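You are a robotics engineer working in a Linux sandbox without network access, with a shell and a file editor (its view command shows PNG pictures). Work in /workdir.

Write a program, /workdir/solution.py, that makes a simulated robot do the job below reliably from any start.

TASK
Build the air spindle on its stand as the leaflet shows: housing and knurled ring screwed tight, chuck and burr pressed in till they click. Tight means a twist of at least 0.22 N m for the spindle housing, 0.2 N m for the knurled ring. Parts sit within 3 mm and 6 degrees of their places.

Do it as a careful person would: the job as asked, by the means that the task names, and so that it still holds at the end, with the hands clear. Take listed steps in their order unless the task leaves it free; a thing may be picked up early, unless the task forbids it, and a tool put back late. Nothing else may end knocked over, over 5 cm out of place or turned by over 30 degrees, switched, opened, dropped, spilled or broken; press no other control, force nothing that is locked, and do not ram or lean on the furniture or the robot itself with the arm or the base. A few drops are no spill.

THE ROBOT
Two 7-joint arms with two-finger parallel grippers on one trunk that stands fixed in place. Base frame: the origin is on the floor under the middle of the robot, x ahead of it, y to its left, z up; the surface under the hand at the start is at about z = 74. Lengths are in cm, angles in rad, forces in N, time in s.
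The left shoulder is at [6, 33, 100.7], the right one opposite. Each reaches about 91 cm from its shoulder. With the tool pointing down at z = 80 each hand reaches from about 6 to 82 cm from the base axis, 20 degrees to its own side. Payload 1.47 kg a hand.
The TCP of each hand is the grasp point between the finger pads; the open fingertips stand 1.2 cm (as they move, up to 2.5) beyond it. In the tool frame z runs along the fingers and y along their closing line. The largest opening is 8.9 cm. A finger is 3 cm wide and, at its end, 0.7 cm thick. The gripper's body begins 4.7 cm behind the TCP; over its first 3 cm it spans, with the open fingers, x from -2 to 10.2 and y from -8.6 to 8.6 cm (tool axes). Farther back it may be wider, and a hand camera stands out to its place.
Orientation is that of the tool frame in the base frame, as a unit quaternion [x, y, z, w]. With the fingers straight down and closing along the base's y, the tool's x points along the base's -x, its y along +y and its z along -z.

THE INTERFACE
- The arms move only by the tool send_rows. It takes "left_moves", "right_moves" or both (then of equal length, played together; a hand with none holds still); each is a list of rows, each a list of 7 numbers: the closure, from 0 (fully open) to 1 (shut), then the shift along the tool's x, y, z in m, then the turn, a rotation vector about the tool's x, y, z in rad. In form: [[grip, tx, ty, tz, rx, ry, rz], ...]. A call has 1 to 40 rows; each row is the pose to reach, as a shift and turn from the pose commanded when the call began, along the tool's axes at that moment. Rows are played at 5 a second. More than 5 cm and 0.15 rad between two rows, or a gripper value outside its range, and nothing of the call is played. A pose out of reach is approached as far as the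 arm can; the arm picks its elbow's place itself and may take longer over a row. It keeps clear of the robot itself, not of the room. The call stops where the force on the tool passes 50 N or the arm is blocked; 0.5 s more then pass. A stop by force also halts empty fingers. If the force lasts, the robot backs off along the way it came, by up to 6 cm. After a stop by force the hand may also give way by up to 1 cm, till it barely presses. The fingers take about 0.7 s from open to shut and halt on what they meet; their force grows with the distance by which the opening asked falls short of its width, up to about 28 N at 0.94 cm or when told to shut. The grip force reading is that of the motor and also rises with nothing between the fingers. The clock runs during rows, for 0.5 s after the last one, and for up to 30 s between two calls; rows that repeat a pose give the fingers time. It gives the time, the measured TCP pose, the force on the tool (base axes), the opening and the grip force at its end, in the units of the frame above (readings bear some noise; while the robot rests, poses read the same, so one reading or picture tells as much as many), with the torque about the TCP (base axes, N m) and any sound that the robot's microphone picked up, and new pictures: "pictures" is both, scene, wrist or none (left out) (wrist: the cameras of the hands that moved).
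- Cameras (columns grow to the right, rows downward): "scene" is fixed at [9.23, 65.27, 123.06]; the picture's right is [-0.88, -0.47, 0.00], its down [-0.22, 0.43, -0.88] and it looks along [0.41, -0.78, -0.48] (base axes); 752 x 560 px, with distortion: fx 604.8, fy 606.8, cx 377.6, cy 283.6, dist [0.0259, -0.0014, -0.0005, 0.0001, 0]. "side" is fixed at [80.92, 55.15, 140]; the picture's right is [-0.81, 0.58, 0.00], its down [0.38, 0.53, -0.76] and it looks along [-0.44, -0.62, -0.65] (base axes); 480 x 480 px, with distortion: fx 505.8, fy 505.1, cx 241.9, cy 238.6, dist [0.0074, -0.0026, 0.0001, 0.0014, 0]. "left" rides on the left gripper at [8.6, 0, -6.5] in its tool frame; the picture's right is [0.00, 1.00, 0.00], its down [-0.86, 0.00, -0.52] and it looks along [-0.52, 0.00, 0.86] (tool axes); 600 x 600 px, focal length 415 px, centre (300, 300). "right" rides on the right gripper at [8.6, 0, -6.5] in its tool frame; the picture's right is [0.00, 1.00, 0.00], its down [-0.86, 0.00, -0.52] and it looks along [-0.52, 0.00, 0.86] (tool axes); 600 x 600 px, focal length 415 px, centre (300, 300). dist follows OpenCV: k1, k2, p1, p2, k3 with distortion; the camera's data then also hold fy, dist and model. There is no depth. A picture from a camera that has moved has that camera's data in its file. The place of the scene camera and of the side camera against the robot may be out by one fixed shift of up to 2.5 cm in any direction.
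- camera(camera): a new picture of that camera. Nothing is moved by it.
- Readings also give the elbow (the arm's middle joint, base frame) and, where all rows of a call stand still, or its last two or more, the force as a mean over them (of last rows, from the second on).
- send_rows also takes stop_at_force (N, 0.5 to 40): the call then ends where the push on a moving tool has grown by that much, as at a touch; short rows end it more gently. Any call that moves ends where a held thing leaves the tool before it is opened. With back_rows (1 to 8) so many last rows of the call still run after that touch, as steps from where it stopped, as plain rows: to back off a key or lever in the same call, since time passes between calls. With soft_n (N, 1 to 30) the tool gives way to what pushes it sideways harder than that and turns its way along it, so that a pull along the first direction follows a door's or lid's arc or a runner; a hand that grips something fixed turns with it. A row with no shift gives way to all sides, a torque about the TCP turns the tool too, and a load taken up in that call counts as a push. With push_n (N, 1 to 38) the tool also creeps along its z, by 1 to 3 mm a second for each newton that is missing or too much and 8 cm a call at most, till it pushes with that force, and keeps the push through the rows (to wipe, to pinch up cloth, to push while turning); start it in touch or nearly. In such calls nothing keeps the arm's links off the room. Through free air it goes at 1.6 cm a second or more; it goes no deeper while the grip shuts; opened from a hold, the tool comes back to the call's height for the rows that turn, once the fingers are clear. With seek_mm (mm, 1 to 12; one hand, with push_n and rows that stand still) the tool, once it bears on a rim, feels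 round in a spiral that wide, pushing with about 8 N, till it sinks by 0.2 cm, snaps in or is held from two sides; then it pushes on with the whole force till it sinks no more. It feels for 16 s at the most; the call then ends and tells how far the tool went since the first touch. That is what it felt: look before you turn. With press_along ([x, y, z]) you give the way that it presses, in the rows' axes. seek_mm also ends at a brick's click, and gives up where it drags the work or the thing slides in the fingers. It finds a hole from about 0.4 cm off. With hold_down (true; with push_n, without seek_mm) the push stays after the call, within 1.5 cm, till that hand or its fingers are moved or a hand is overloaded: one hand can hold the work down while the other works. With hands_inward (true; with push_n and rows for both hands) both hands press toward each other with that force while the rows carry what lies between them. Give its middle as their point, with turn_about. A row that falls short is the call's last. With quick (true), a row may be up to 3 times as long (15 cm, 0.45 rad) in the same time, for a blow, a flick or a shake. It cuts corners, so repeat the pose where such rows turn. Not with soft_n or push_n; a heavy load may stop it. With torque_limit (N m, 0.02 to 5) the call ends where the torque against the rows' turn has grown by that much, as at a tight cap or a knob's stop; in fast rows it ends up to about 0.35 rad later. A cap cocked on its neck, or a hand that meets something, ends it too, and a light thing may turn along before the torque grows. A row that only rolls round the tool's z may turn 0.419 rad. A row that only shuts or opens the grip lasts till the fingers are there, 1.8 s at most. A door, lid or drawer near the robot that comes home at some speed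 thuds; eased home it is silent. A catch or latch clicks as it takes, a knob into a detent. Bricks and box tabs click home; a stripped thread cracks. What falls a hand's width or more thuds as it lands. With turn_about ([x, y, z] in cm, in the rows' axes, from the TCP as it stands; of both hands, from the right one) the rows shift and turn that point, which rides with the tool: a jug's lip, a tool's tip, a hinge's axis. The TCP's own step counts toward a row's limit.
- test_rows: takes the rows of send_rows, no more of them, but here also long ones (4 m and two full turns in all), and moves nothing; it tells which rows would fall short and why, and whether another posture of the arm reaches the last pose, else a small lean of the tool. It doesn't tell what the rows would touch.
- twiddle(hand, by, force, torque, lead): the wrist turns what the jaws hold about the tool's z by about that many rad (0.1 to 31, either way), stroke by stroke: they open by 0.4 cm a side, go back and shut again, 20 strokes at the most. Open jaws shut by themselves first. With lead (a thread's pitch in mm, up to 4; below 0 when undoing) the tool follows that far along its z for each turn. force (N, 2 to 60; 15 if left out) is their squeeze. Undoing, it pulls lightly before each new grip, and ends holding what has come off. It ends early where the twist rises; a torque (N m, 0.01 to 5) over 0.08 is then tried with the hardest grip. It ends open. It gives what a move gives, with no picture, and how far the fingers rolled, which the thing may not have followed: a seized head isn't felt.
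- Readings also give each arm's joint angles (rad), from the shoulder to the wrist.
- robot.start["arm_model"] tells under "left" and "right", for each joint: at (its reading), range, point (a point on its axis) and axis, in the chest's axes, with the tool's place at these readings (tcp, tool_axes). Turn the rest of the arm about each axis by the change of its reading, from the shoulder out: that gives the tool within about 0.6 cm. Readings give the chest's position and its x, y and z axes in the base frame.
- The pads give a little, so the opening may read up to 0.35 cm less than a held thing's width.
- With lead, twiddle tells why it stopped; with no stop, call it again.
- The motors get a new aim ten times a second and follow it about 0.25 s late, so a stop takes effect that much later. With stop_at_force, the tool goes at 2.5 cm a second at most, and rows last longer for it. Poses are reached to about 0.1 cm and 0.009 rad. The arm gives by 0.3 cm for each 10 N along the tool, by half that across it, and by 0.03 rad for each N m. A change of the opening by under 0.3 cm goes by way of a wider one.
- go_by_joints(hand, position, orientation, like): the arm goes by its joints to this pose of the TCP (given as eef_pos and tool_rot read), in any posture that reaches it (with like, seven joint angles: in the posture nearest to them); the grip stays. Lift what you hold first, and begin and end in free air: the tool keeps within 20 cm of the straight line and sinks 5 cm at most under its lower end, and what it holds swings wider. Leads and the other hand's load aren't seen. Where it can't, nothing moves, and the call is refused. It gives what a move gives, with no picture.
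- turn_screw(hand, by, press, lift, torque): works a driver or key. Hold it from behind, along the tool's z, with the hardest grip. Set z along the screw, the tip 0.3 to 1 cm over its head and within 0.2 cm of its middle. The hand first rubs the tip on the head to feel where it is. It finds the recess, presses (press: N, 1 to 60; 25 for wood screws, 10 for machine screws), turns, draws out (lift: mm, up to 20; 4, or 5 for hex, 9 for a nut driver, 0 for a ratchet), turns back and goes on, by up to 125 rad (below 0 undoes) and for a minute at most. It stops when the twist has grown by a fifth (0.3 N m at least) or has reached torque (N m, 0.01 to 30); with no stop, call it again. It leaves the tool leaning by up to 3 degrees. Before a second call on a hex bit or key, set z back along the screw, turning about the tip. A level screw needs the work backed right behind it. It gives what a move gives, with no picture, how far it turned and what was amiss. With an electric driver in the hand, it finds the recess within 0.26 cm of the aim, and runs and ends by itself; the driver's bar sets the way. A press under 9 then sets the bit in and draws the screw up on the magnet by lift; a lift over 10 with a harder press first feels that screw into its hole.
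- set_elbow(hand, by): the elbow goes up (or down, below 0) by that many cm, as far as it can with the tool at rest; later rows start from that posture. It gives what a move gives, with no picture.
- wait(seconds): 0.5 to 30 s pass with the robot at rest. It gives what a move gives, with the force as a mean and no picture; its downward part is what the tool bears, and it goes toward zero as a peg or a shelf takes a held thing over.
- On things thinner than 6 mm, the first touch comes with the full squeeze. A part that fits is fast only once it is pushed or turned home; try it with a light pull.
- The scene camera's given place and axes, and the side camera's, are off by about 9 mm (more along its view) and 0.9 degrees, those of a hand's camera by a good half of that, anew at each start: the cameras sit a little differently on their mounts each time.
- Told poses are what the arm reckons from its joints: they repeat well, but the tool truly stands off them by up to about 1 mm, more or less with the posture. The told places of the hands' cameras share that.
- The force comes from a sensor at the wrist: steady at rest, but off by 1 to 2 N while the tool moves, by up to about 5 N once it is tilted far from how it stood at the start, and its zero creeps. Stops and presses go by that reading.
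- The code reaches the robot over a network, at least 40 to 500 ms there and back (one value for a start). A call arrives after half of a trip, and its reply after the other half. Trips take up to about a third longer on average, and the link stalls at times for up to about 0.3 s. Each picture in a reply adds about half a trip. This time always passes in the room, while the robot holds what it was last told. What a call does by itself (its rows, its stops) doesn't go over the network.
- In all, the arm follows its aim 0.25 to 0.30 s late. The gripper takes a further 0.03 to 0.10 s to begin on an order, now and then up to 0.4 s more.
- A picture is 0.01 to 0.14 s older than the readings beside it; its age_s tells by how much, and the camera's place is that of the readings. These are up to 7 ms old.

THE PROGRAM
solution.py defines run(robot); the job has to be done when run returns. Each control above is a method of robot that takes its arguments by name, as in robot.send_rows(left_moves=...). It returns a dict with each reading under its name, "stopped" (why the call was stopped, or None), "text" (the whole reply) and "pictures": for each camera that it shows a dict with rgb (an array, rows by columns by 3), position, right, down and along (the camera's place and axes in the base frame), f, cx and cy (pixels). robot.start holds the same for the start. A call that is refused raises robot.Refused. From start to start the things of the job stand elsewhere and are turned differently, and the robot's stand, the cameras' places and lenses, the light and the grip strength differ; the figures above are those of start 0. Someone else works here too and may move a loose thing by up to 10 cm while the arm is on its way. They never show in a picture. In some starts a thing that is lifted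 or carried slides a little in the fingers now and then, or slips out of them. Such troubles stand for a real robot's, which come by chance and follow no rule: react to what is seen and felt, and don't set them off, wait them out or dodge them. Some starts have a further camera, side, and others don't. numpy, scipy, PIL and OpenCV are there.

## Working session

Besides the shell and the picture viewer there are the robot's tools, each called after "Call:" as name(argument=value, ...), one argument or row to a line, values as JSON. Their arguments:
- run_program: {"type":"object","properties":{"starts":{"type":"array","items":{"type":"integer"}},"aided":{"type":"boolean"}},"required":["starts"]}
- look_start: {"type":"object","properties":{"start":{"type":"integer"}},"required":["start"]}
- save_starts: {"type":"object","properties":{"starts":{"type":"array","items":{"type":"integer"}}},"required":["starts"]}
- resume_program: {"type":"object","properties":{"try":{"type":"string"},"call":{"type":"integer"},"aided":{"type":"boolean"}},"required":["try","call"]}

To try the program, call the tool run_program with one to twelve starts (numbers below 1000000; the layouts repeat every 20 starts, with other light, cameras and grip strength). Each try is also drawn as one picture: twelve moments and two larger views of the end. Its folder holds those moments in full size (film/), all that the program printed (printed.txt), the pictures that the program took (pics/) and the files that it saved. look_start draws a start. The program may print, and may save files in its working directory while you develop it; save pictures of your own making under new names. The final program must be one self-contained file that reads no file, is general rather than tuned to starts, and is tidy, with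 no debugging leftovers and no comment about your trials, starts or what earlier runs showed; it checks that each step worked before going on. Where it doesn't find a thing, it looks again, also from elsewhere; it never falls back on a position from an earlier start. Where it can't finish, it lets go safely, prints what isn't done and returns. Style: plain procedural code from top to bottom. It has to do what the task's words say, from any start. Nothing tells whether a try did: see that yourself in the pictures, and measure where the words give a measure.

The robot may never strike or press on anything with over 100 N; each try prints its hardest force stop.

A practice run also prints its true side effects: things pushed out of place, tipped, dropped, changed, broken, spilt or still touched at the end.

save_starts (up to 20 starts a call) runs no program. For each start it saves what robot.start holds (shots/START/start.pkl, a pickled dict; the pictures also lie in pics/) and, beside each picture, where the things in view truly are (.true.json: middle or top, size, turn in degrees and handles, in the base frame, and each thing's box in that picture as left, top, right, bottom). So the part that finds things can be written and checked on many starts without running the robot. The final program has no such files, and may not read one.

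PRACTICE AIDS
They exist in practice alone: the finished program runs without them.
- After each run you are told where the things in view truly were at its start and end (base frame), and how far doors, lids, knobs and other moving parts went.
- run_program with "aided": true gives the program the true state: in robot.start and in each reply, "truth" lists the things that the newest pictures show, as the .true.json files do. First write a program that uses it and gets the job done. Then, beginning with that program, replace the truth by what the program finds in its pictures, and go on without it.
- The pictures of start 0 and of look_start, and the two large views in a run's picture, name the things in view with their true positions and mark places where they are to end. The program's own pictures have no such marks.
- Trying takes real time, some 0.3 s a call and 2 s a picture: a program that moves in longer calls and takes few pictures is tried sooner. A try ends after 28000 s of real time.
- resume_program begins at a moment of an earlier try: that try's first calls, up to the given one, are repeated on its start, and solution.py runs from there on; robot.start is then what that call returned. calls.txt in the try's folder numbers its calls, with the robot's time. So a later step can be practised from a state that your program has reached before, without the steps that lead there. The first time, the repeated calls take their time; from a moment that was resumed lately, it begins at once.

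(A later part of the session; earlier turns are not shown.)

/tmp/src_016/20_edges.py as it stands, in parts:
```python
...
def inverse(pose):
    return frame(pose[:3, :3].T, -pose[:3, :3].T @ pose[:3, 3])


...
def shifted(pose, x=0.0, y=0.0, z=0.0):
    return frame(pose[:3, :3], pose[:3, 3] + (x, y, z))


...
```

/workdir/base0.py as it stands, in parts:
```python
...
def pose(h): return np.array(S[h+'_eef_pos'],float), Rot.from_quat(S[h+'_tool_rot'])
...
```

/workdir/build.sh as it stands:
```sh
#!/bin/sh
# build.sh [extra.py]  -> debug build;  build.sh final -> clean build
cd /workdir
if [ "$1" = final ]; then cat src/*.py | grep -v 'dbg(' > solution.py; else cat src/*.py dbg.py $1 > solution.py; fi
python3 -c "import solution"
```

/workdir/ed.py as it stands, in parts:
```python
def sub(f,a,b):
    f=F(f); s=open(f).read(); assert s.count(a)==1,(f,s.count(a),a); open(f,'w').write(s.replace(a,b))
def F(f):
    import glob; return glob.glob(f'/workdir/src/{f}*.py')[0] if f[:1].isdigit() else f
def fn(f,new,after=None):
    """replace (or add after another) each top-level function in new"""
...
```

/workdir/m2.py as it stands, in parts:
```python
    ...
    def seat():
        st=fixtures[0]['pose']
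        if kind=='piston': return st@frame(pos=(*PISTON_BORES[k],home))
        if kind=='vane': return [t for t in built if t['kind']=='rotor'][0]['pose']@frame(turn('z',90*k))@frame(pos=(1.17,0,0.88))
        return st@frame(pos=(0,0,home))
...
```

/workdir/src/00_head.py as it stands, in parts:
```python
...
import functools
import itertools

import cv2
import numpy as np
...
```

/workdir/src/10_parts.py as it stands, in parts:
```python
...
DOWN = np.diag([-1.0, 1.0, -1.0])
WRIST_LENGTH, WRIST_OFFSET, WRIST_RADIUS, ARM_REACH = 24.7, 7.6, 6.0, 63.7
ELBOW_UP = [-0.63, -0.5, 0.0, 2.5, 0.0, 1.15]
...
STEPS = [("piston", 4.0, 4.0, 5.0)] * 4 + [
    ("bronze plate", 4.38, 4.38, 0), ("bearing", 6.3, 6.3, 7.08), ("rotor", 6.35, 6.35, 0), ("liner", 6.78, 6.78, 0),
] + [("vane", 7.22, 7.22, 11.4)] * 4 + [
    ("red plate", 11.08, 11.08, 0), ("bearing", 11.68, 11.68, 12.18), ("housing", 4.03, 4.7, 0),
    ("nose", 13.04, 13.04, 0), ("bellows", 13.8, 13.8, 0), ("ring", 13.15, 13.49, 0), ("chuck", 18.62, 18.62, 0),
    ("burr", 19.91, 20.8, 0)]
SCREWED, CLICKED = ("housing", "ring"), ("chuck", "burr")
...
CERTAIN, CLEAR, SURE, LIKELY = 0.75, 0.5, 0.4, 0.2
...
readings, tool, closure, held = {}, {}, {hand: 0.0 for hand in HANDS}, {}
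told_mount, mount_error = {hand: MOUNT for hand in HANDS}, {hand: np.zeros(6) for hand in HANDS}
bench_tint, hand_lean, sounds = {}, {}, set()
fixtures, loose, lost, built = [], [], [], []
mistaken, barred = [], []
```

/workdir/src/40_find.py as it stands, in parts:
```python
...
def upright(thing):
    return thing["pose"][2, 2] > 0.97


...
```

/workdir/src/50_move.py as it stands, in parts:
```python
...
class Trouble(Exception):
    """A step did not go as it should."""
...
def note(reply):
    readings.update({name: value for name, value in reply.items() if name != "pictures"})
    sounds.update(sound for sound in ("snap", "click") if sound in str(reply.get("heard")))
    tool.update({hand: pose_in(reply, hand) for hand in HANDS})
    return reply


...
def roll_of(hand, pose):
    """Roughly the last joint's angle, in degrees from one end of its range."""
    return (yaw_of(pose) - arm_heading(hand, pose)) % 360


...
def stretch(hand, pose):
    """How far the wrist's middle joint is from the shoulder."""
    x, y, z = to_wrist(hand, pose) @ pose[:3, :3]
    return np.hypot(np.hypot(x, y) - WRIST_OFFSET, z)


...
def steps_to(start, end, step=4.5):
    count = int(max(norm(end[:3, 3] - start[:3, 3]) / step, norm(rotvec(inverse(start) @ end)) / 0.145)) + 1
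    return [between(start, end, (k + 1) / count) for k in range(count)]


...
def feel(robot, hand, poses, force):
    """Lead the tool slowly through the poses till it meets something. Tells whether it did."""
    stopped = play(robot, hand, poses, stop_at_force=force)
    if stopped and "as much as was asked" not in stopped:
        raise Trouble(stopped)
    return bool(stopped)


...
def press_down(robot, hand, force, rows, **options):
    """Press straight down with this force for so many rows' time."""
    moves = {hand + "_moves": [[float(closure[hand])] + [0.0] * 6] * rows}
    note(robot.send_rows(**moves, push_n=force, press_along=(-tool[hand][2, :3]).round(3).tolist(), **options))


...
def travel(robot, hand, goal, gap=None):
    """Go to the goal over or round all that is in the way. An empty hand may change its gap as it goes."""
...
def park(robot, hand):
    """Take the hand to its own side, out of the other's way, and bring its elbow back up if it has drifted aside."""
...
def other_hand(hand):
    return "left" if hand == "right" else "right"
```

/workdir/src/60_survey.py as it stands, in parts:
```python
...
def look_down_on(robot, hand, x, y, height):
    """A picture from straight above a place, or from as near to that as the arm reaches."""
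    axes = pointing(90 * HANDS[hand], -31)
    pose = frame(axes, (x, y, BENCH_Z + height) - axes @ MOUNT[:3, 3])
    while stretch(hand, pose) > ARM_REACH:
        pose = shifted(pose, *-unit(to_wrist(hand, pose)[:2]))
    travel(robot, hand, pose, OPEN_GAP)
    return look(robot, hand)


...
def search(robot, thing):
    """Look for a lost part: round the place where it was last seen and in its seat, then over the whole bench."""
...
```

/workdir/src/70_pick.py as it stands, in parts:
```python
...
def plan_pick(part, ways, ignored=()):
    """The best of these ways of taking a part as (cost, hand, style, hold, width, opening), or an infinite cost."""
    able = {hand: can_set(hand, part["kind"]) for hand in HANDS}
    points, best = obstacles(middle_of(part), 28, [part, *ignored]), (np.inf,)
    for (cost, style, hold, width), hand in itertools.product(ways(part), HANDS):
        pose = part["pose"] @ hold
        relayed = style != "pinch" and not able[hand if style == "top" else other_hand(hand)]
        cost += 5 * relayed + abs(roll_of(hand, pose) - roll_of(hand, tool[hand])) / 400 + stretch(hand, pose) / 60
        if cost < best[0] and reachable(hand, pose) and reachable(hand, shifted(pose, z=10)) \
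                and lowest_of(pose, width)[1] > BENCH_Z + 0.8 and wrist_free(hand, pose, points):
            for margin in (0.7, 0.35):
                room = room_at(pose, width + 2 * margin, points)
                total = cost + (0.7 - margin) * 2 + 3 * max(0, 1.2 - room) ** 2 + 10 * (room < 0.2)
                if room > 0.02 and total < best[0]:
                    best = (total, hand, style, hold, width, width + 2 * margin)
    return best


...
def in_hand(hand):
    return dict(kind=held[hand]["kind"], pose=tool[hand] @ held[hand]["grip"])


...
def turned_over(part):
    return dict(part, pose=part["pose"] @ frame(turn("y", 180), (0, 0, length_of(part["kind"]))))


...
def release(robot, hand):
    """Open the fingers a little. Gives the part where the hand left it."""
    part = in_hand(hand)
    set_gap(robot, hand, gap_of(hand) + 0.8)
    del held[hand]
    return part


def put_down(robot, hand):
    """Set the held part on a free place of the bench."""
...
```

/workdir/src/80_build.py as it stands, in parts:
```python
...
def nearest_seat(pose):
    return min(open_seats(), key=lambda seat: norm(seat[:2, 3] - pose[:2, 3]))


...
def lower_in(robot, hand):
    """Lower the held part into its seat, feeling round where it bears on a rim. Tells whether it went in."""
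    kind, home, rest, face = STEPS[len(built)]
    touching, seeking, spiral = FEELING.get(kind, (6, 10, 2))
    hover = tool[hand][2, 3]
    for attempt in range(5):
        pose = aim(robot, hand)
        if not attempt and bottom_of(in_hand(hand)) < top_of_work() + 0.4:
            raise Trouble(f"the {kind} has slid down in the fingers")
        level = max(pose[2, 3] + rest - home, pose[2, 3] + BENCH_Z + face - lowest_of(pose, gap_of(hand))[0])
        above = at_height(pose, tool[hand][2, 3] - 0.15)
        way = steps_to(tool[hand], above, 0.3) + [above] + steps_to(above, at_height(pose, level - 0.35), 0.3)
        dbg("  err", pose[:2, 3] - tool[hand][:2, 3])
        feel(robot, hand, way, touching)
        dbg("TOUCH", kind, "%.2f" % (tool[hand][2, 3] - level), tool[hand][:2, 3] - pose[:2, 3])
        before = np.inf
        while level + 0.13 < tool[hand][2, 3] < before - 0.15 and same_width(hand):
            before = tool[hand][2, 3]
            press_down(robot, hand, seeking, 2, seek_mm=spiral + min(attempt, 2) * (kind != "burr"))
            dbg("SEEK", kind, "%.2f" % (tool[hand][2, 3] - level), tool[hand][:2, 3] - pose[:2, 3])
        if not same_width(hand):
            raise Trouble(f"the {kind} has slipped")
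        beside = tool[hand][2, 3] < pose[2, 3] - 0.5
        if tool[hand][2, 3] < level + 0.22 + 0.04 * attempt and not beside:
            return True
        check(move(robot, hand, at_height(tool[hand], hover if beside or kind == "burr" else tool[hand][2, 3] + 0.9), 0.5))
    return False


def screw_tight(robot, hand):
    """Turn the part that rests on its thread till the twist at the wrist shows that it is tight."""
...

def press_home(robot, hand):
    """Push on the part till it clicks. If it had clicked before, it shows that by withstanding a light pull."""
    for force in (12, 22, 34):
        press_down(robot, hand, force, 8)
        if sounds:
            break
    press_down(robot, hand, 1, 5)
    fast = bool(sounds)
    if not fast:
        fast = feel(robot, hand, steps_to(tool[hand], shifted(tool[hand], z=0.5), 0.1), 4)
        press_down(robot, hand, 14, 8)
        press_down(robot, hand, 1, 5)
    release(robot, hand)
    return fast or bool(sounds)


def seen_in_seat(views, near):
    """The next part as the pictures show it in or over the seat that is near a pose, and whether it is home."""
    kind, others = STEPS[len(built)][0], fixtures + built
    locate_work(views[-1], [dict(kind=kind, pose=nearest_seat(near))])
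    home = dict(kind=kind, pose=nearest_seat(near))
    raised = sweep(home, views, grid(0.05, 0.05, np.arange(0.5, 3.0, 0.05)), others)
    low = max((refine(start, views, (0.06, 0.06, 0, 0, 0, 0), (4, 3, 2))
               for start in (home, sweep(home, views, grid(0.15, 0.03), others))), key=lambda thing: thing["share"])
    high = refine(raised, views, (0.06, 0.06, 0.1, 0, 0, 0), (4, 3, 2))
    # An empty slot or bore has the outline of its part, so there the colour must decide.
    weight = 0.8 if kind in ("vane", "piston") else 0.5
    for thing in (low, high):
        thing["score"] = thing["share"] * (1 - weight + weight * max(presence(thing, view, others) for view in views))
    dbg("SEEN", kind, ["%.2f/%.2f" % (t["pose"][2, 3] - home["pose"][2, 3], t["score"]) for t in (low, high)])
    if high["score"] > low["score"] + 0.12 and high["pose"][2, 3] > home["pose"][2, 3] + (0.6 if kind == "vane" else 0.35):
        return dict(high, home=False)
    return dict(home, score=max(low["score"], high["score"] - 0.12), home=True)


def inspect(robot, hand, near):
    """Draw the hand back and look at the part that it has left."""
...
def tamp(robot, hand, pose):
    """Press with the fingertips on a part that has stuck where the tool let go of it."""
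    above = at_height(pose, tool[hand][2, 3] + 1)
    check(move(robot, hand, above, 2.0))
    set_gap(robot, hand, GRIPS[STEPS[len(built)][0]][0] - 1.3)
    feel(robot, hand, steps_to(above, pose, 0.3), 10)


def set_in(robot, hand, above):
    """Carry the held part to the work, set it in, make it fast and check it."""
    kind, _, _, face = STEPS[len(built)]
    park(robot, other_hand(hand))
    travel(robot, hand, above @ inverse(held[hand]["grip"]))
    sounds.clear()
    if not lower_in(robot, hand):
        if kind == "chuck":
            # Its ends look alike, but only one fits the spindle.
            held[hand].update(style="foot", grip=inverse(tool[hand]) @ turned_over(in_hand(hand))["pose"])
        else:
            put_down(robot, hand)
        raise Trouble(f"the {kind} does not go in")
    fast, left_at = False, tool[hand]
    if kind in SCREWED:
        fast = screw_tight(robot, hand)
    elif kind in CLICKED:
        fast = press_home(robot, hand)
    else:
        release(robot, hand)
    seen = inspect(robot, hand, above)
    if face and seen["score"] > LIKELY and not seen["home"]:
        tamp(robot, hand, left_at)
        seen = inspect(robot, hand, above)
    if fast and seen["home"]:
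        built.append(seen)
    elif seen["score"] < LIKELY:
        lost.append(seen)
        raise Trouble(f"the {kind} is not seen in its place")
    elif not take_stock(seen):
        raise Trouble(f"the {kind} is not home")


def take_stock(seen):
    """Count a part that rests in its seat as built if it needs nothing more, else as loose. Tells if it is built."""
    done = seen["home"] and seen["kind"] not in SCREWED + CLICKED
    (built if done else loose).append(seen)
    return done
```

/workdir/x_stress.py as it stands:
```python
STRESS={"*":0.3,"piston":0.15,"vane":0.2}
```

```bash
cd /workdir; cat ed.py; cat src/40_find.py
```

```text
def sub(f,a,b):
    f=F(f); s=open(f).read(); assert s.count(a)==1,(f,s.count(a),a); open(f,'w').write(s.replace(a,b))
def F(f):
    import glob; return glob.glob(f'/workdir/src/{f}*.py')[0] if f[:1].isdigit() else f
def fn(f,new,after=None):
    """replace (or add after another) each top-level function in new"""
    import re
    f=F(f); s=open(f).read()
    for blk in re.split(r'\n\n\n+',new.strip('\n')):
        name=re.search(r'^def (\w+)',blk,re.M).group(1)
        pat=lambda n:re.search(r'^(@.*\n)?def %s\(.*?(?=\n\n\n|\n*\Z)'.replace('(@.*\\n)?','(@[^\\n]*\\n)?')%n,s,re.M|re.S)
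        m=pat(name)
        if m: s=s[:m.start()]+blk+s[m.end():]
        elif after: m=pat(after); s=s[:m.end()]+'\n\n\n'+blk+s[m.end():]
        else: s=s.rstrip('\n')+'\n\n\n'+blk+'\n\n\n'
        after=name
    open(f,'w').write(s)
def rm(f,*names):
    import re
    f=F(f); s=open(f).read()
    for n in names:
        s,k=re.subn(r'^(@[^\n]*\n)?def %s\(.*?(\n\n\n|\Z)'%n,'',s,flags=re.M|re.S); assert k==1,n
    open(f,'w').write(s)
# ---------------------------------------------------------------- finding things

def make_view(hand, picture, gap):
    """A hand camera's picture with what is drawn from it: edges, their directions and colours."""
    axes = Rotation.from_matrix(np.array([picture["right"], picture["down"], picture["along"]]).T).as_matrix()
    image = cv2.GaussianBlur(np.asarray(picture["rgb"], np.float32), (0, 0), 0.7)
    view = dict(hand=hand, gap=gap, image=image, f=picture["f"], centre=np.array([picture["cx"], picture["cy"]]) - 0.5,
                tool=frame(axes, picture["position"]) @ inverse(told_mount[hand]))
    dx, dy = cv2.Sobel(image, -1, 1, 0, scale=0.25), cv2.Sobel(image, -1, 0, 1, scale=0.25)
    xx, yy, xy = (cv2.transform(product, np.ones((1, 3))) for product in (dx * dx, dy * dy, dx * dy))
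    view["edge_floor"] = 3.0 + 2.2 * np.sqrt(np.median((xx + yy)[::5, ::5]))
    grain = np.dstack([xx - yy, 2 * xy]) / (xx + yy + np.float32(2 * view["edge_floor"] ** 2))[..., None]
    view["grain"] = cv2.GaussianBlur(grain, (0, 0), 1.6)[::2, ::2].copy()
    view["whole"] = np.pad(np.ones(np.subtract(image.shape[:2], 8), np.uint8), 4)
    mask_fingers(view)

    logs = np.log(cv2.GaussianBlur(image, (0, 0), 0.7) + 8)
    tint = cv2.transform(logs, np.array([[1, -1, 0], [0, 1, -1], [0.5, 0.3, 0.2]]))
    plain = tint[::4, ::4][((xx + yy < view["edge_floor"] ** 2) & (view["free"] > 0))[::4, ::4]]
    usual = bench_tint.get(hand, np.median(plain, axis=0))
    alike = plain[(np.abs(plain - usual) < (0.06, 0.07, 0.7)).all(1)]
    view["bench"] = np.median(alike, axis=0) if len(alike) > 500 else usual
    view["colours"] = np.zeros(image.shape[:2], np.uint16)
    for colour, ranges in [*COLOURS.items(), ("brass", GLARING_BRASS)]:
        low, high = np.array(ranges, float).T + view["bench"]
        view["colours"] |= (cv2.inRange(tint, low, high) > 0).astype(np.uint16) << list(COLOURS).index(colour)
    return view


def mask_fingers(view):
    view["free"] = view["whole"] & ~shadow(view, [apply(view["tool"], lump) for lump in finger_lumps(view["gap"])], 3)


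def coloured(view, colour):
    return (view["colours"] >> list(COLOURS).index(colour)).astype(np.uint8) & view["free"]


def calibrate(hand, views):
    """Find how the hand's camera sits on its mount from where it sees the fingers."""
    def place(values):
        return inverse(MOUNT @ nudge(values))

    sights = [(view, lambda eye, gap=view["gap"]: finger_outline(gap), place, view["whole"]) for view in views]
    shifts = np.mgrid[-1.8:1.81:0.15, -1.8:1.81:0.15, -2.6:2.61:0.2].reshape(3, -1).T
    contrast = 0
    for sight in sights[-2:]:
        points, _, normals = (array[::4] for array in trace(sight, np.zeros(6)))
        uv = pixels(sight[0], apply(inverse(MOUNT), points) - shifts[:, None])
        grey = np.minimum(sight[0]["image"].mean(2), 70)
        contrast = contrast + np.abs(sample(grey, uv + 4 * normals) - sample(grey, uv - 4 * normals)).mean(1)
    mount_error[hand], shares = fit(sights, [*shifts[contrast.argmax()], 0, 0, 0], [1, 1, 1, 0.02, 0.02, 0.02],
                                    (8, 5, 3, 2, 2))
    for view in views:
        mask_fingers(view)
    return shares.max() > 0.7


def in_the_way(thing, eye, others):
    """Those of the others that may hide some of the thing from the eye."""
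    middle, found = middle_of(thing), []
    for other in others:
        if other is not thing and other["kind"] != "leaflet":
            ray = apply(inverse(other["pose"]), middle + np.linspace(0, 15, 16)[:, None] * unit(eye - middle))
            low, high = bounds(other["kind"])
            size = max(radius_of(thing["kind"]), length_of(thing["kind"]) / 2)
            if norm(ray - np.clip(ray, low, high), axis=1).min() < size:
                found.append(other)
    return found


def seen_outline(thing, eye, others, step):
    """The thing's outline in the base frame, less what the others hide."""
    pose = thing["pose"]
    local = outline_of(thing["kind"], apply(inverse(pose), eye), step)
    points = np.hstack([apply(pose, local[:, :3]), local[:, 3:] @ pose[:3, :3].T])
    for other in in_the_way(thing, eye, others):
        back = inverse(other["pose"])
        points = points[~hidden(other["kind"], apply(back, points[:, :3]), apply(back, eye))]
    return points


def spacing(view, thing):
    return 0.12 if norm(camera_of(view)[:3, 3] - middle_of(thing)) < 24 or radius_of(thing["kind"]) < 1 else 0.3


def correction(things, views, spread, reaches, others):
    """The motion that takes the things, all together, onto the pictures' edges, and the share of their outline that met one.

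    spread tells how far they may shift along the base's axes, and turn about them through the first one's middle.
    """
    pivot = frame(pos=middle_of(things[0]))
    sights = []
    for view in views:
        camera = camera_of(view)
        outline = np.vstack([seen_outline(thing, camera[:3, 3], others, spacing(view, thing)) for thing in things])
        sights.append((view, lambda eye, outline=outline - (*pivot[:3, 3], 0, 0, 0): outline,
                       lambda values, base=inverse(camera) @ pivot: base @ nudge(values), view["free"]))
    values, shares = fit(sights, np.zeros(6), np.maximum(spread, 1e-5), reaches)
    return pivot @ nudge(values) @ inverse(pivot), shares.mean()


def refine(thing, views, spread, reaches=(5, 3, 2), others=None):
    motion, share = correction([thing], views, spread, reaches, fixtures + loose + built if others is None else others)
    return dict(thing, pose=motion @ thing["pose"], share=share)


def sweep(thing, views, shifts, others=()):
    """The thing at that one of the shifts where its outline runs best along the pictures' edges."""
    total = np.zeros(len(shifts))
    for view in views:
        points = seen_outline(thing, camera_of(view)[:3, 3], others, spacing(view, thing))
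        points = points[::len(points) // 120 + 1]
        if len(points):
            nx, ny = unit(project(view, points[:, :3] + 0.01 * points[:, 3:]) - project(view, points[:, :3])).T
            uv = project(view, points[:, :3] + shifts[:, None])
            along = (sample(view["grain"], uv / 2) * np.stack([ny * ny - nx * nx, -2 * nx * ny], 1)).sum(2)
            total += (along * sample(view["free"], uv, False)).mean(1) / len(views)
    return dict(thing, pose=shifted(thing["pose"], *shifts[total.argmax()]), score=total.max())


def grid(reach, step, heights=(0.0,)):
    side = np.arange(-reach, reach + step / 2, step)
    return np.stack(np.meshgrid(side, side, heights), -1).reshape(-1, 3)


def colour_match(thing, views):
    """From 0 to 1: how well the thing's colour fills its place in the pictures and ends there."""
    matches = []
    for view in views:
        body, colour = shadow_of(view, [thing]), coloured(view, SHAPES[thing["kind"]]["colour"])
        around = shadow_of(view, [thing], 6) & ~shadow_of(view, [thing], 3) & view["free"]
        filled = cv2.countNonZero(body & colour) / max(cv2.countNonZero(body & view["free"]), 1)
        spilt = cv2.countNonZero(around & colour) / max(cv2.countNonZero(around), 1)
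        matches.append(min(1.0, filled / SHAPES[thing["kind"]].get("filled", 0.6)) * (1 - spilt))
    return np.mean(matches)


def presence(thing, view, others):
    """From 0 to 1: how much of what the others leave in sight of the thing has its colour."""
    eye = camera_of(view)[:3, 3]
    points = apply(thing["pose"], skin_of(thing["kind"], min(0.4, radius_of(thing["kind"]) / 6)))
    for other in [thing] + in_the_way(thing, eye, others):
        back = inverse(other["pose"])
        points = points[~hidden(other["kind"], apply(back, points), apply(back, eye))]
    uv = project(view, points)
    filled = sample(coloured(view, SHAPES[thing["kind"]]["colour"]), uv, False).sum()
    return min(1.0, filled / max(sample(view["free"], uv, False).sum(), 5) / SHAPES[thing["kind"]].get("filled", 0.6))


def views_of(point, views, count=2):
    """The views that show the point best."""
    around = np.asarray(point) + grid(1.5, 1.5)
    usable = [view for view in views if sample(view["free"], project(view, around), False).all()]

    def badness(view):
        eye = camera_of(view)[:3, 3]
        tall = [thing for thing in loose + built if length_of(thing["kind"]) > 4 and norm(middle_of(thing) - point) > 3]
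        covered = sum(hidden(thing["kind"], apply(inverse(thing["pose"]), around),
                             apply(inverse(thing["pose"]), eye)).mean() for thing in tall)
        return norm(eye - point) + 100 * covered

    usable.sort(key=badness)
    return [view for view in usable[:count] if badness(view) < badness(usable[0]) + 30]


@functools.cache
def resting_poses(kind):
    """The poses in which the thing can rest on the bench, its middle over the origin; the upright ones first."""
    if "size" in SHAPES[kind]:
        leans = [np.eye(3)] + [turn("x", 90), turn("y", 90)] * (kind in COUNTS)
        rots = [turn("z", yaw) @ lean for lean in leans for yaw in range(0, 180, 10)]
    else:
        half = np.array(SHAPES[kind]["profile"], np.float32) - (0, length_of(kind) / 2)
        hull = cv2.convexHull(np.float32(np.vstack([half, half * (-1, 1)])))[:, 0]
        rots = [np.eye(3)]
        for a, b in zip(hull, np.roll(hull, -1, 0)):
            foot = a + (b - a) * -(a @ (b - a)) / ((b - a) @ (b - a))
            tilt = np.degrees(np.arctan2(foot[0], -foot[1]))
            if norm(b - a) > 1.4 and (foot - a) @ (b - foot) > 0:
                if 5 < tilt < 175:
                    rots += [turn("z", yaw) @ turn("y", tilt) for yaw in range(0, 180 if kind in REVERSIBLE else 360, 15)]
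                elif abs(tilt) >= 175 and kind not in REVERSIBLE:
                    rots.append(turn("y", 180))
    return on_bench(kind, rots)


@functools.cache
def leaning_poses(kind):
    """Poses in which the thing may lean on something, in all directions, its middle over the origin."""
    tilts = range(15, 91 if kind in REVERSIBLE else 166, 15)
    return on_bench(kind, [turn("z", yaw) @ turn("y", tilt) @ turn("z", spin) for tilt in tilts
                           for yaw in np.linspace(0, 360, int(4 + 18 * np.sin(np.radians(tilt))), endpoint=False)
                           for spin in ((0, 90) if kind == "vane" else (0,))])


def on_bench(kind, rots):
    middle = np.array([0, 0, length_of(kind) / 2])
    return [frame(rot, (0, 0, -((skin_of(kind, 0.3) - middle) @ rot[2]).min()) - rot @ middle) for rot in rots]


def upright(thing):
    return thing["pose"][2, 2] > 0.97


def levels_near(point, margin):
    """The heights of the bench and of the flat tops of the fixtures, the work and low parts at a place."""
    levels = {BENCH_Z}
    for thing in fixtures + built + [part for part in loose if length_of(part["kind"]) < 3]:
        high, profile = bounds(thing["kind"])[1], SHAPES[thing["kind"]].get("profile")
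        local = apply(inverse(thing["pose"]), point)[:2]
        if upright(thing) and high[0] > 1 and (np.abs(local) < high[:2] + margin).all():
            tops = [high[2]] if profile is None else [
                z0 for (r0, z0), (r1, z1) in zip(profile, profile[1:])
                if abs(z1 - z0) < 0.05 and r1 < r0 and r1 - margin < norm(local) < r0 + margin]
            levels |= {round(thing["pose"][2, 3] + top, 1) for top in tops}
    return levels


def spots_of(kind, views):
    """Patches of the kind's colour that nothing known explains, each as a place low on the bench and the way to the eye."""
    colour, spots = SHAPES[kind]["colour"], []
    known = [thing for thing in fixtures + loose + built
             if SHAPES[thing["kind"]]["colour"] == colour or thing["kind"] == "leaflet"]
    for view in views:
        _, labels, stats, _ = cv2.connectedComponentsWithStats(cv2.erode(coloured(view, "bench"), np.ones((5, 5))))
        bench = np.zeros_like(view["free"])
        if len(stats) > 1:
            widest = np.uint8(labels == 1 + stats[1:, cv2.CC_STAT_AREA].argmax())
            cv2.fillConvexPoly(bench, cv2.convexHull(cv2.findNonZero(widest)), 1)
        mask = coloured(view, colour) & bench & ~shadow_of(view, known, 3)
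        mask = cv2.morphologyEx(mask, cv2.MORPH_OPEN, np.ones((2, 2), np.uint8))
        mask = cv2.morphologyEx(mask, cv2.MORPH_CLOSE, np.ones((7, 7), np.uint8))
        _, _, stats, centres = cv2.connectedComponentsWithStats(mask)
        sides, eye = np.sort(np.subtract(*bounds(kind)[::-1])), camera_of(view)[:3, 3]
        for count, centre in zip(stats[1:, cv2.CC_STAT_AREA], centres[1:]):
            spot = on_level(view, centre, BENCH_Z + min(length_of(kind) / 2, radius_of(kind) * 1.5))
            area = count * (norm(eye - spot) / view["f"]) ** 2
            if 0.1 * sides[0] * sides[2] < area < 10 * sides[1] * sides[2] and norm(eye - spot) < 70:
                spots.append((abs(np.log(area / (0.8 * sides[1] * sides[2]))), spot, (eye - spot) / (eye - spot)[2]))
    apart = []
    for _, spot, ray in sorted(spots, key=lambda entry: entry[0]):
        if all(norm(spot - other) > 0.8 for other, _ in apart):
            apart.append((spot, ray))
    return apart[:8 + 3 * COUNTS.get(kind, 2)]


def judged(thing, views, spread, reaches=(4, 2)):
    thing = refine(thing, views, spread, reaches)
    match = presence(thing, views[0], fixtures) if in_rack(thing) else colour_match(thing, views)
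    return dict(thing, score=thing["share"] * match)


def best_at(kind, spot, poses, views, ray=(0, 0, 1), leeway=0.0):
    """The likeliest of the poses for a thing of this kind near the spot, or on something higher up the ray.

    With leeway it may tilt by about so many radians.
    """
    reach = min(0.6 + 0.7 * max(radius_of(kind), length_of(kind) / 2), 2.8)
    levels = {BENCH_Z}
    if kind in COUNTS:
        levels |= {level for up in range(1, 17) for level in levels_near(spot + np.multiply(up, ray), 0.9)
                   if abs(level - BENCH_Z - up) < 0.8}
    tries = []
    for level in levels:
        shifts = grid(reach, 0.25 if leeway else 0.2 if reach > 1.5 else 0.15) + np.multiply(level - BENCH_Z, ray)
        tries += [dict(sweep(dict(kind=kind, pose=shifted(pose, *spot[:2], BENCH_Z)), views, shifts), level=level)
                  for pose in poses]
    tries.sort(key=lambda thing: -thing["score"])
    tries = [thing for thing in tries[:12] if thing["level"] in levels_near(middle_of(thing), 0.3 + 10 * leeway)] or tries
    reversed_ones = [thing for thing in tries[3:] if thing["pose"][:3, 2] @ tries[0]["pose"][:3, 2] < -0.8]
    spread = (1, 1, 0.03 + 5 * leeway if kind in COUNTS else 0.3, leeway, leeway, 0.2 * (len(poses) > 1))
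    return max((judged(thing, views, spread, (5, 3, 2)) for thing in tries[:6 if leeway else 3] + reversed_ones[:2]),
               key=lambda thing: merit(thing) - clashes(thing))


def clashes(thing):
    """Whether the thing would share its room with a known one, or lies where a closer look has shown none."""
    if any(thing["kind"] == other["kind"] and norm(middle_of(thing) - middle_of(other)) < 1 for other in mistaken):
        return thing["score"] < CERTAIN
    for other in fixtures + loose + built:
        apart = norm(middle_of(thing) - middle_of(other))
        if thing["kind"] == other["kind"] and apart < 1.8 * radius_of(thing["kind"]):
            return True
        if apart < 14 and not ("rack" in other["kind"] and in_rack(thing)):
            points = apply(inverse(other["pose"]) @ shifted(thing["pose"], z=0.12), skin_of(thing["kind"], 0.3))
            if inside(other["kind"], points).mean() > 0.1:
                return True
    return bottom_of(thing) < BENCH_Z - 0.6


def merit(thing):
    """A thing's score, with the benefit of the doubt for one that stands the right way up."""
    return thing["score"] * (1.0 if upright(thing) else 0.8 if thing["pose"][2, 2] < -0.97 else 0.95)


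def rack_places(kind):
    """The poses in which things of this kind stand in their rack."""
    rack, slots, height = RACK_SLOTS.get(kind, (None, (), 0))
    return [thing["pose"] @ frame(pos=(0, y, BENCH_Z + height - thing["pose"][2, 3]))
            for thing in fixtures if thing["kind"] == rack for y in slots]


def in_rack(thing):
    return any(norm(pose - thing["pose"]) < 0.6 for pose in rack_places(thing["kind"]))


def find(kind, count, views, known, least=LIKELY):
    """Add up to count things of this kind from the pictures to the known list."""
    def accept(score):
        for thing in sorted(candidates, key=merit, reverse=True):
            if len(found) < count and thing["score"] > score and not clashes(thing):
                found.append(thing)
                known.append(thing)

    found, candidates, spots = [], [], []
    for thing in [dict(kind=kind, pose=pose) for pose in rack_places(kind)]:
        if near := views_of(middle_of(thing), views):
            candidates.append(judged(thing, near, (0.1, 0.1, 0, 0, 0, 0)))
    accept(SURE)
    for standing in (True, False):
        poses = [pose for pose in resting_poses(kind) if (pose[2, 2] > 0.99) == standing]
        if poses and len(found) < count and (standing or kind in COUNTS):
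            spots = [(best_at(kind, spot, poses, near, ray), spot, near, ray)
                     for spot, ray in spots_of(kind, views) if (near := views_of(spot, views))]
            candidates += [entry[0] for entry in spots]
            accept(CERTAIN if kind == "piston" and standing else CLEAR if kind in COUNTS else SURE)
    if len(found) < count and kind in COUNTS:
        spots = [entry for entry in spots if not any(entry[0] is thing for thing in found)]
        for _, spot, near, ray in sorted(spots, key=lambda entry: -entry[0]["score"])[:2]:
            leaning = best_at(kind, spot, leaning_poses(kind), near, ray, 0.15)
            candidates.append(dict(leaning, score=leaning["score"] - 0.12))
    accept(least)
    return found


def forget(part):
    loose[:] = [thing for thing in loose if thing is not part]


def gone(thing, view):
    """Whether the picture shows bare bench where the thing should be."""
    eye = camera_of(view)[:3, 3]
    corners = project(view, apply(thing["pose"], box_corners(*bounds(thing["kind"]))))
    if norm(eye - middle_of(thing)) > 45 or sample(view["whole"], corners, False).mean() < 0.7:
        return False
    others = in_the_way(thing, eye, fixtures + loose + built) + [in_hand(hand) for hand in held]
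    body = shadow_of(view, [thing])
    shown = body & view["free"] & ~shadow_of(view, others, 2)
    if cv2.countNonZero(shown) < max(0.3 * cv2.countNonZero(body), 60):
        return False
    if cv2.countNonZero(shown & coloured(view, "bench")) < 0.4 * cv2.countNonZero(shown):
        return False
    return refine(sweep(thing, [view], grid(0.4, 0.1), others), [view], (0.1, 0.1, 0, 0, 0, 0), (3, 2))["share"] < 0.25


def review(view):
    """Follow up the loose parts that have left their places. Tells whether there were any."""
    moved = [thing for thing in loose if gone(thing, view)]
    for thing in moved:
        forget(thing)
        lost.append(thing)
        dbg("GONE", thing["kind"], middle_of(thing))
    return bool(moved)


def with_slots(rotor, view, others):
    """The rotor turned about its axis so that its x runs along one of the slots in the picture."""
    turned = [dict(kind="slots", pose=rotor["pose"] @ frame(turn("z", yaw))) for yaw in range(-45, 45, 3)]
    best = max((sweep(thing, [view], grid(0.1, 0.1), others) for thing in turned), key=lambda thing: thing["score"])
    return dict(refine(best, [view], (0.1, 0.1, 0, 0, 0, 0.1), (4, 3, 2, 2), others), kind="rotor")


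def find_leaflet(views, stand):
    """The leaflet leans back behind the stand: find its long lower edge first, then its ends along that."""
    best = dict(pose=shifted(stand, 22, 0, 0.2))
    for yaws, reach in ((np.arange(-25, 26), 9), (np.arange(-2, 2.1, 0.5), 2)):
        turned = [dict(kind="leaflet", pose=frame(turn("z", yaw_of(best["pose"]) + yaw) @ turn("y", 30), best["pose"][:3, 3]))
                  for yaw in yaws]
        ahead = np.outer(np.arange(-reach, reach, 0.15), (1, 0, 0))
        best = max((sweep(thing, views, ahead) for thing in turned), key=lambda thing: thing["score"])
        best = sweep(best, views, np.outer(np.arange(-24, 24, 0.15), best["pose"][:3, 1]))
    return best
```

```bash
cd /workdir; cp -r src /tmp/src_018; cat > /tmp/e1.py <<'EOF'
import sys; sys.path.insert(0,'/workdir')
from ed import *
sub('10','24.7, 7.6, 6.0, 63.7','24.7, 7.6, 6.0, 64.3')
sub('50','''    sounds.update(sound for sound in ("snap", "click") if sound in str(reply.get("heard")))
''','''    sounds.extend(re.findall("snap|click|pop", str(reply.get("heard"))))
''')
sub('00','import itertools\n','import itertools\nimport re\n')
sub('10','bench_tint, hand_lean, sounds = {}, {}, set()\n','bench_tint, hand_lean = {}, {}\n')
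sub('10','mistaken, barred = [], []','mistaken, barred, sounds = [], [], []')
fn('50','''def clicked():
    """Whether the part at the work has clicked home and not popped out again."""
    return bool(sounds) and sounds[-1] != "pop"
''',after='gap_of')
sub('60','while stretch(hand, pose) > ARM_REACH:','while stretch(hand, pose) > ARM_REACH - 1:')
sub('70','''        cost += 5 * relayed + abs(roll_of(hand, pose) - roll_of(hand, tool[hand])) / 400 + stretch(hand, pose) / 60
''','''        strain = stretch(hand, pose) / 60 + max(0, stretch(hand, pose) - 62) / 3
        cost += 5 * relayed + strain + abs(roll_of(hand, pose) - roll_of(hand, tool[hand])) / 400
''')
sub('80','''        beside = tool[hand][2, 3] < pose[2, 3] - 0.5
''','''        beside = tool[hand][2, 3] < pose[2, 3] - 0.5 and not clicked()
''')
fn('80','''def press_home(robot, hand):
    """Push on the part till it clicks. If it had clicked before, it shows that by withstanding a light pull."""
    for force in (12, 22, 34):
        press_down(robot, hand, force, 8)
        if clicked():
            break
    press_down(robot, hand, 1, 5)
    fast = clicked()
    if not fast:
        fast = feel(robot, hand, steps_to(tool[hand], shifted(tool[hand], z=0.5), 0.1), 4) and "pop" not in sounds
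        press_down(robot, hand, 14, 8)
        press_down(robot, hand, 1, 5)
    release(robot, hand)
    return fast or clicked()


def rests_in_seat(part):
    """Whether the part is already where it is screwed or pressed home from."""
    _, home, rest, _ = STEPS[len(built)]
    x, y, z = part["pose"][:3, 3] - fixtures[0]["pose"][:3, 3]
    return upright(part) and np.hypot(x, y) < 0.3 and home - 0.3 < z < rest + 0.2


def bring_in(robot, hand, above):
    """Carry the held part to the work and lower it into its seat."""
    kind = held[hand]["kind"]
    park(robot, other_hand(hand))
    travel(robot, hand, above @ inverse(held[hand]["grip"]))
    if not lower_in(robot, hand):
        if kind == "chuck":
            # Its ends look alike, but only one fits the spindle.
            held[hand].update(style="foot", grip=inverse(tool[hand]) @ turned_over(in_hand(hand))["pose"])
        else:
            put_down(robot, hand)
        raise Trouble(f"the {kind} does not go in")
''')
s=open(F('80')).read()
# move the two new functions before set_in
import re
m=re.search(r'def rests_in_seat.*?does not go in"\)\n\n\n',s,re.S); blk=m.group(0); s=s.replace(blk,''); s=s.replace('def set_in(',blk+'def set_in('); open(F('80'),'w').write(s)
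fn('80','''def set_in(robot, hand, above):
    """Set the held part in, make it fast and check it."""
    kind, _, _, face = STEPS[len(built)]
    sounds.clear()
    if kind not in SCREWED + CLICKED or not rests_in_seat(in_hand(hand)):
        bring_in(robot, hand, above)
    fast, left_at = False, tool[hand]
    if kind in SCREWED:
        fast = screw_tight(robot, hand)
    elif kind in CLICKED:
        fast = press_home(robot, hand)
    else:
        release(robot, hand)
    seen = inspect(robot, hand, above)
    if face and seen["score"] > LIKELY and not seen["home"]:
        tamp(robot, hand, left_at)
        seen = inspect(robot, hand, above)
    if fast and (seen["home"] or clicked()) and sounds[-1:] != ["pop"]:
        built.append(dict(seen, pose=nearest_seat(above)))
    elif seen["score"] < LIKELY:
        lost.append(seen)
        raise Trouble(f"the {kind} is not seen in its place")
    elif not take_stock(seen):
        raise Trouble(f"the {kind} is not home")
''')
EOF
python3 /tmp/e1.py; ./build.sh x_stress.py; grep -h "heard" runs/01[5-8]*/dbg.txt | sed 's/.*heard/heard/' | cut -c1-100 | sort | uniq -c | sort -rn | head -20; cat odd.py; cat lf.sh lg.sh
```

```text
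     12 heard: thud
      8 heard: snap | stopped in row 2 (right hand): it sank and bears again, or is held from two sides; the
      6 heard: pop
      5 heard: snap
      4 heard: snap | stopped in row 11 (left hand): TOUCH
      2 heard: snap | stopped in row 12 (right hand): TOUCH
      1 heard: thud | stops so far: 1, the hardest at 50 N
      1 heard: thud | stopped in row 20 (right hand): the held thing left the tool; the commanded pose is no
      1 heard: snap | stops so far: 1, the hardest at 50 N | stopped in row 2 (right hand): it sank and bear
      1 heard: snap | stops so far: 1, the hardest at 50 N | stopped in row 12 (right hand): TOUCH
      1 heard: snap | stopped in row 2 (left hand): it sank and bears again, or is held from two sides; the 
      1 heard: snap | stopped in row 11 (right hand): TOUCH
      1 heard: snap | hardest press of base, trunk or arm so far: 57 N | stops so far: 2 | stopped in row 12
      1 heard: snap | hardest press of base, trunk or arm so far: 57 N | stops so far: 2 | stopped in row 11
      1 heard: pop, pop
# odd.py run... : only the unusual lines
import sys,re,glob
for d in [x for a in sys.argv[1:] for x in sorted(glob.glob('runs/'+a+('' if '_' in a else '_*')))]:
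    print('==',d); last=None
    for l in open(d+'/dbg.txt'):
        w=l.split()
        if len(w)<2: continue
        k=w[1]; show=k in('GONE','FOUND','DROPPED','PUTDOWN','PASS','TROUBLE','SEEK','SLID?','NOTE','SURVEY','SHIFT')
        if k=='PLAN': show=w[w.index('cost')-1]!='top' or float(w[w.index('cost')+1])>3
        if k=='PICK': show=float(w[w.index('score')+1])<.35
        if k=='SEEN':
            v=[tuple(map(float,x)) for x in re.findall(r"(-?[\d.]+)/(-?[\d.]+)",l)]; b=max(v,key=lambda x:x[1]); show=abs(b[0])>.13 or b[1]<.4
        if show:
            s=re.sub(r'\s+',' ',l.strip()).replace('[ ','[').split('; the comm')[0][:125]
            if s.split(' ',1)[1]!=last: print(s)
            last=s.split(' ',1)[1]
#!/bin/sh
# lf.sh run from to [width] : full log, compact
awk -v a=$2 -v b=$3 '$1>=a && $1<=b' runs/$1/dbg.txt | grep -v -e SNAP -e '  top' | sed 's/  */ /g; s/ Tz [-0-9.]*//; s/ q [-0-9. ]*/ /; s/send_ro //; s/stop_at_force/saf/; s/stops so far.*//; s/stopped in row//; s/\[ /[/g' | cut -c1-${4:-150}
#!/bin/sh
# lg.sh run [from] [to] : compact log
grep -v -e '   #' -e '  work' -e '  top' -e '  err' -e '  inhand' -e '  gap' -e '  slots' runs/$1/dbg.txt | awk -v a=${2:-0} -v b=${3:-99999} '$1>=a && $1<=b' | sed 's/  */ /g; s/; the commanded pose.*//' | cut -c1-130
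```

```bash
cd /workdir; cat > /tmp/e2.py <<'EOF'
import sys; sys.path.insert(0,'/workdir')
from ed import *
sub('80',''' and "pop" not in sounds
''','''
''')
sub('80','    return fast or clicked()\n','    return clicked() or (fast and not sounds)\n')
sub('80',''' and sounds[-1:] != ["pop"]:''',':')
EOF
python3 /tmp/e2.py; ./build.sh x_stress.py; grep -n "def press_home" -A 18 solution.py
```

```text
1825:def press_home(robot, hand):
1826-    """Push on the part till it clicks. If it had clicked before, it shows that by withstanding a light pull."""
1827-    for force in (12, 22, 34):
1828-        press_down(robot, hand, force, 8)
1829-        if clicked():
1830-            break
1831-    press_down(robot, hand, 1, 5)
1832-    fast = clicked()
1833-    if not fast:
1834-        fast = feel(robot, hand, steps_to(tool[hand], shifted(tool[hand], z=0.5), 0.1), 4)
1835-        press_down(robot, hand, 14, 8)
1836-        press_down(robot, hand, 1, 5)
1837-    release(robot, hand)
1838-    return clicked() or (fast and not sounds)
1839-
1840-
1841-def seen_in_seat(views, near):
1842-    """The next part as the pictures show it in or over the seat that is near a pose, and whether it is home."""
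1843-    kind, others = STEPS[len(built)][0], fixtures + built
```

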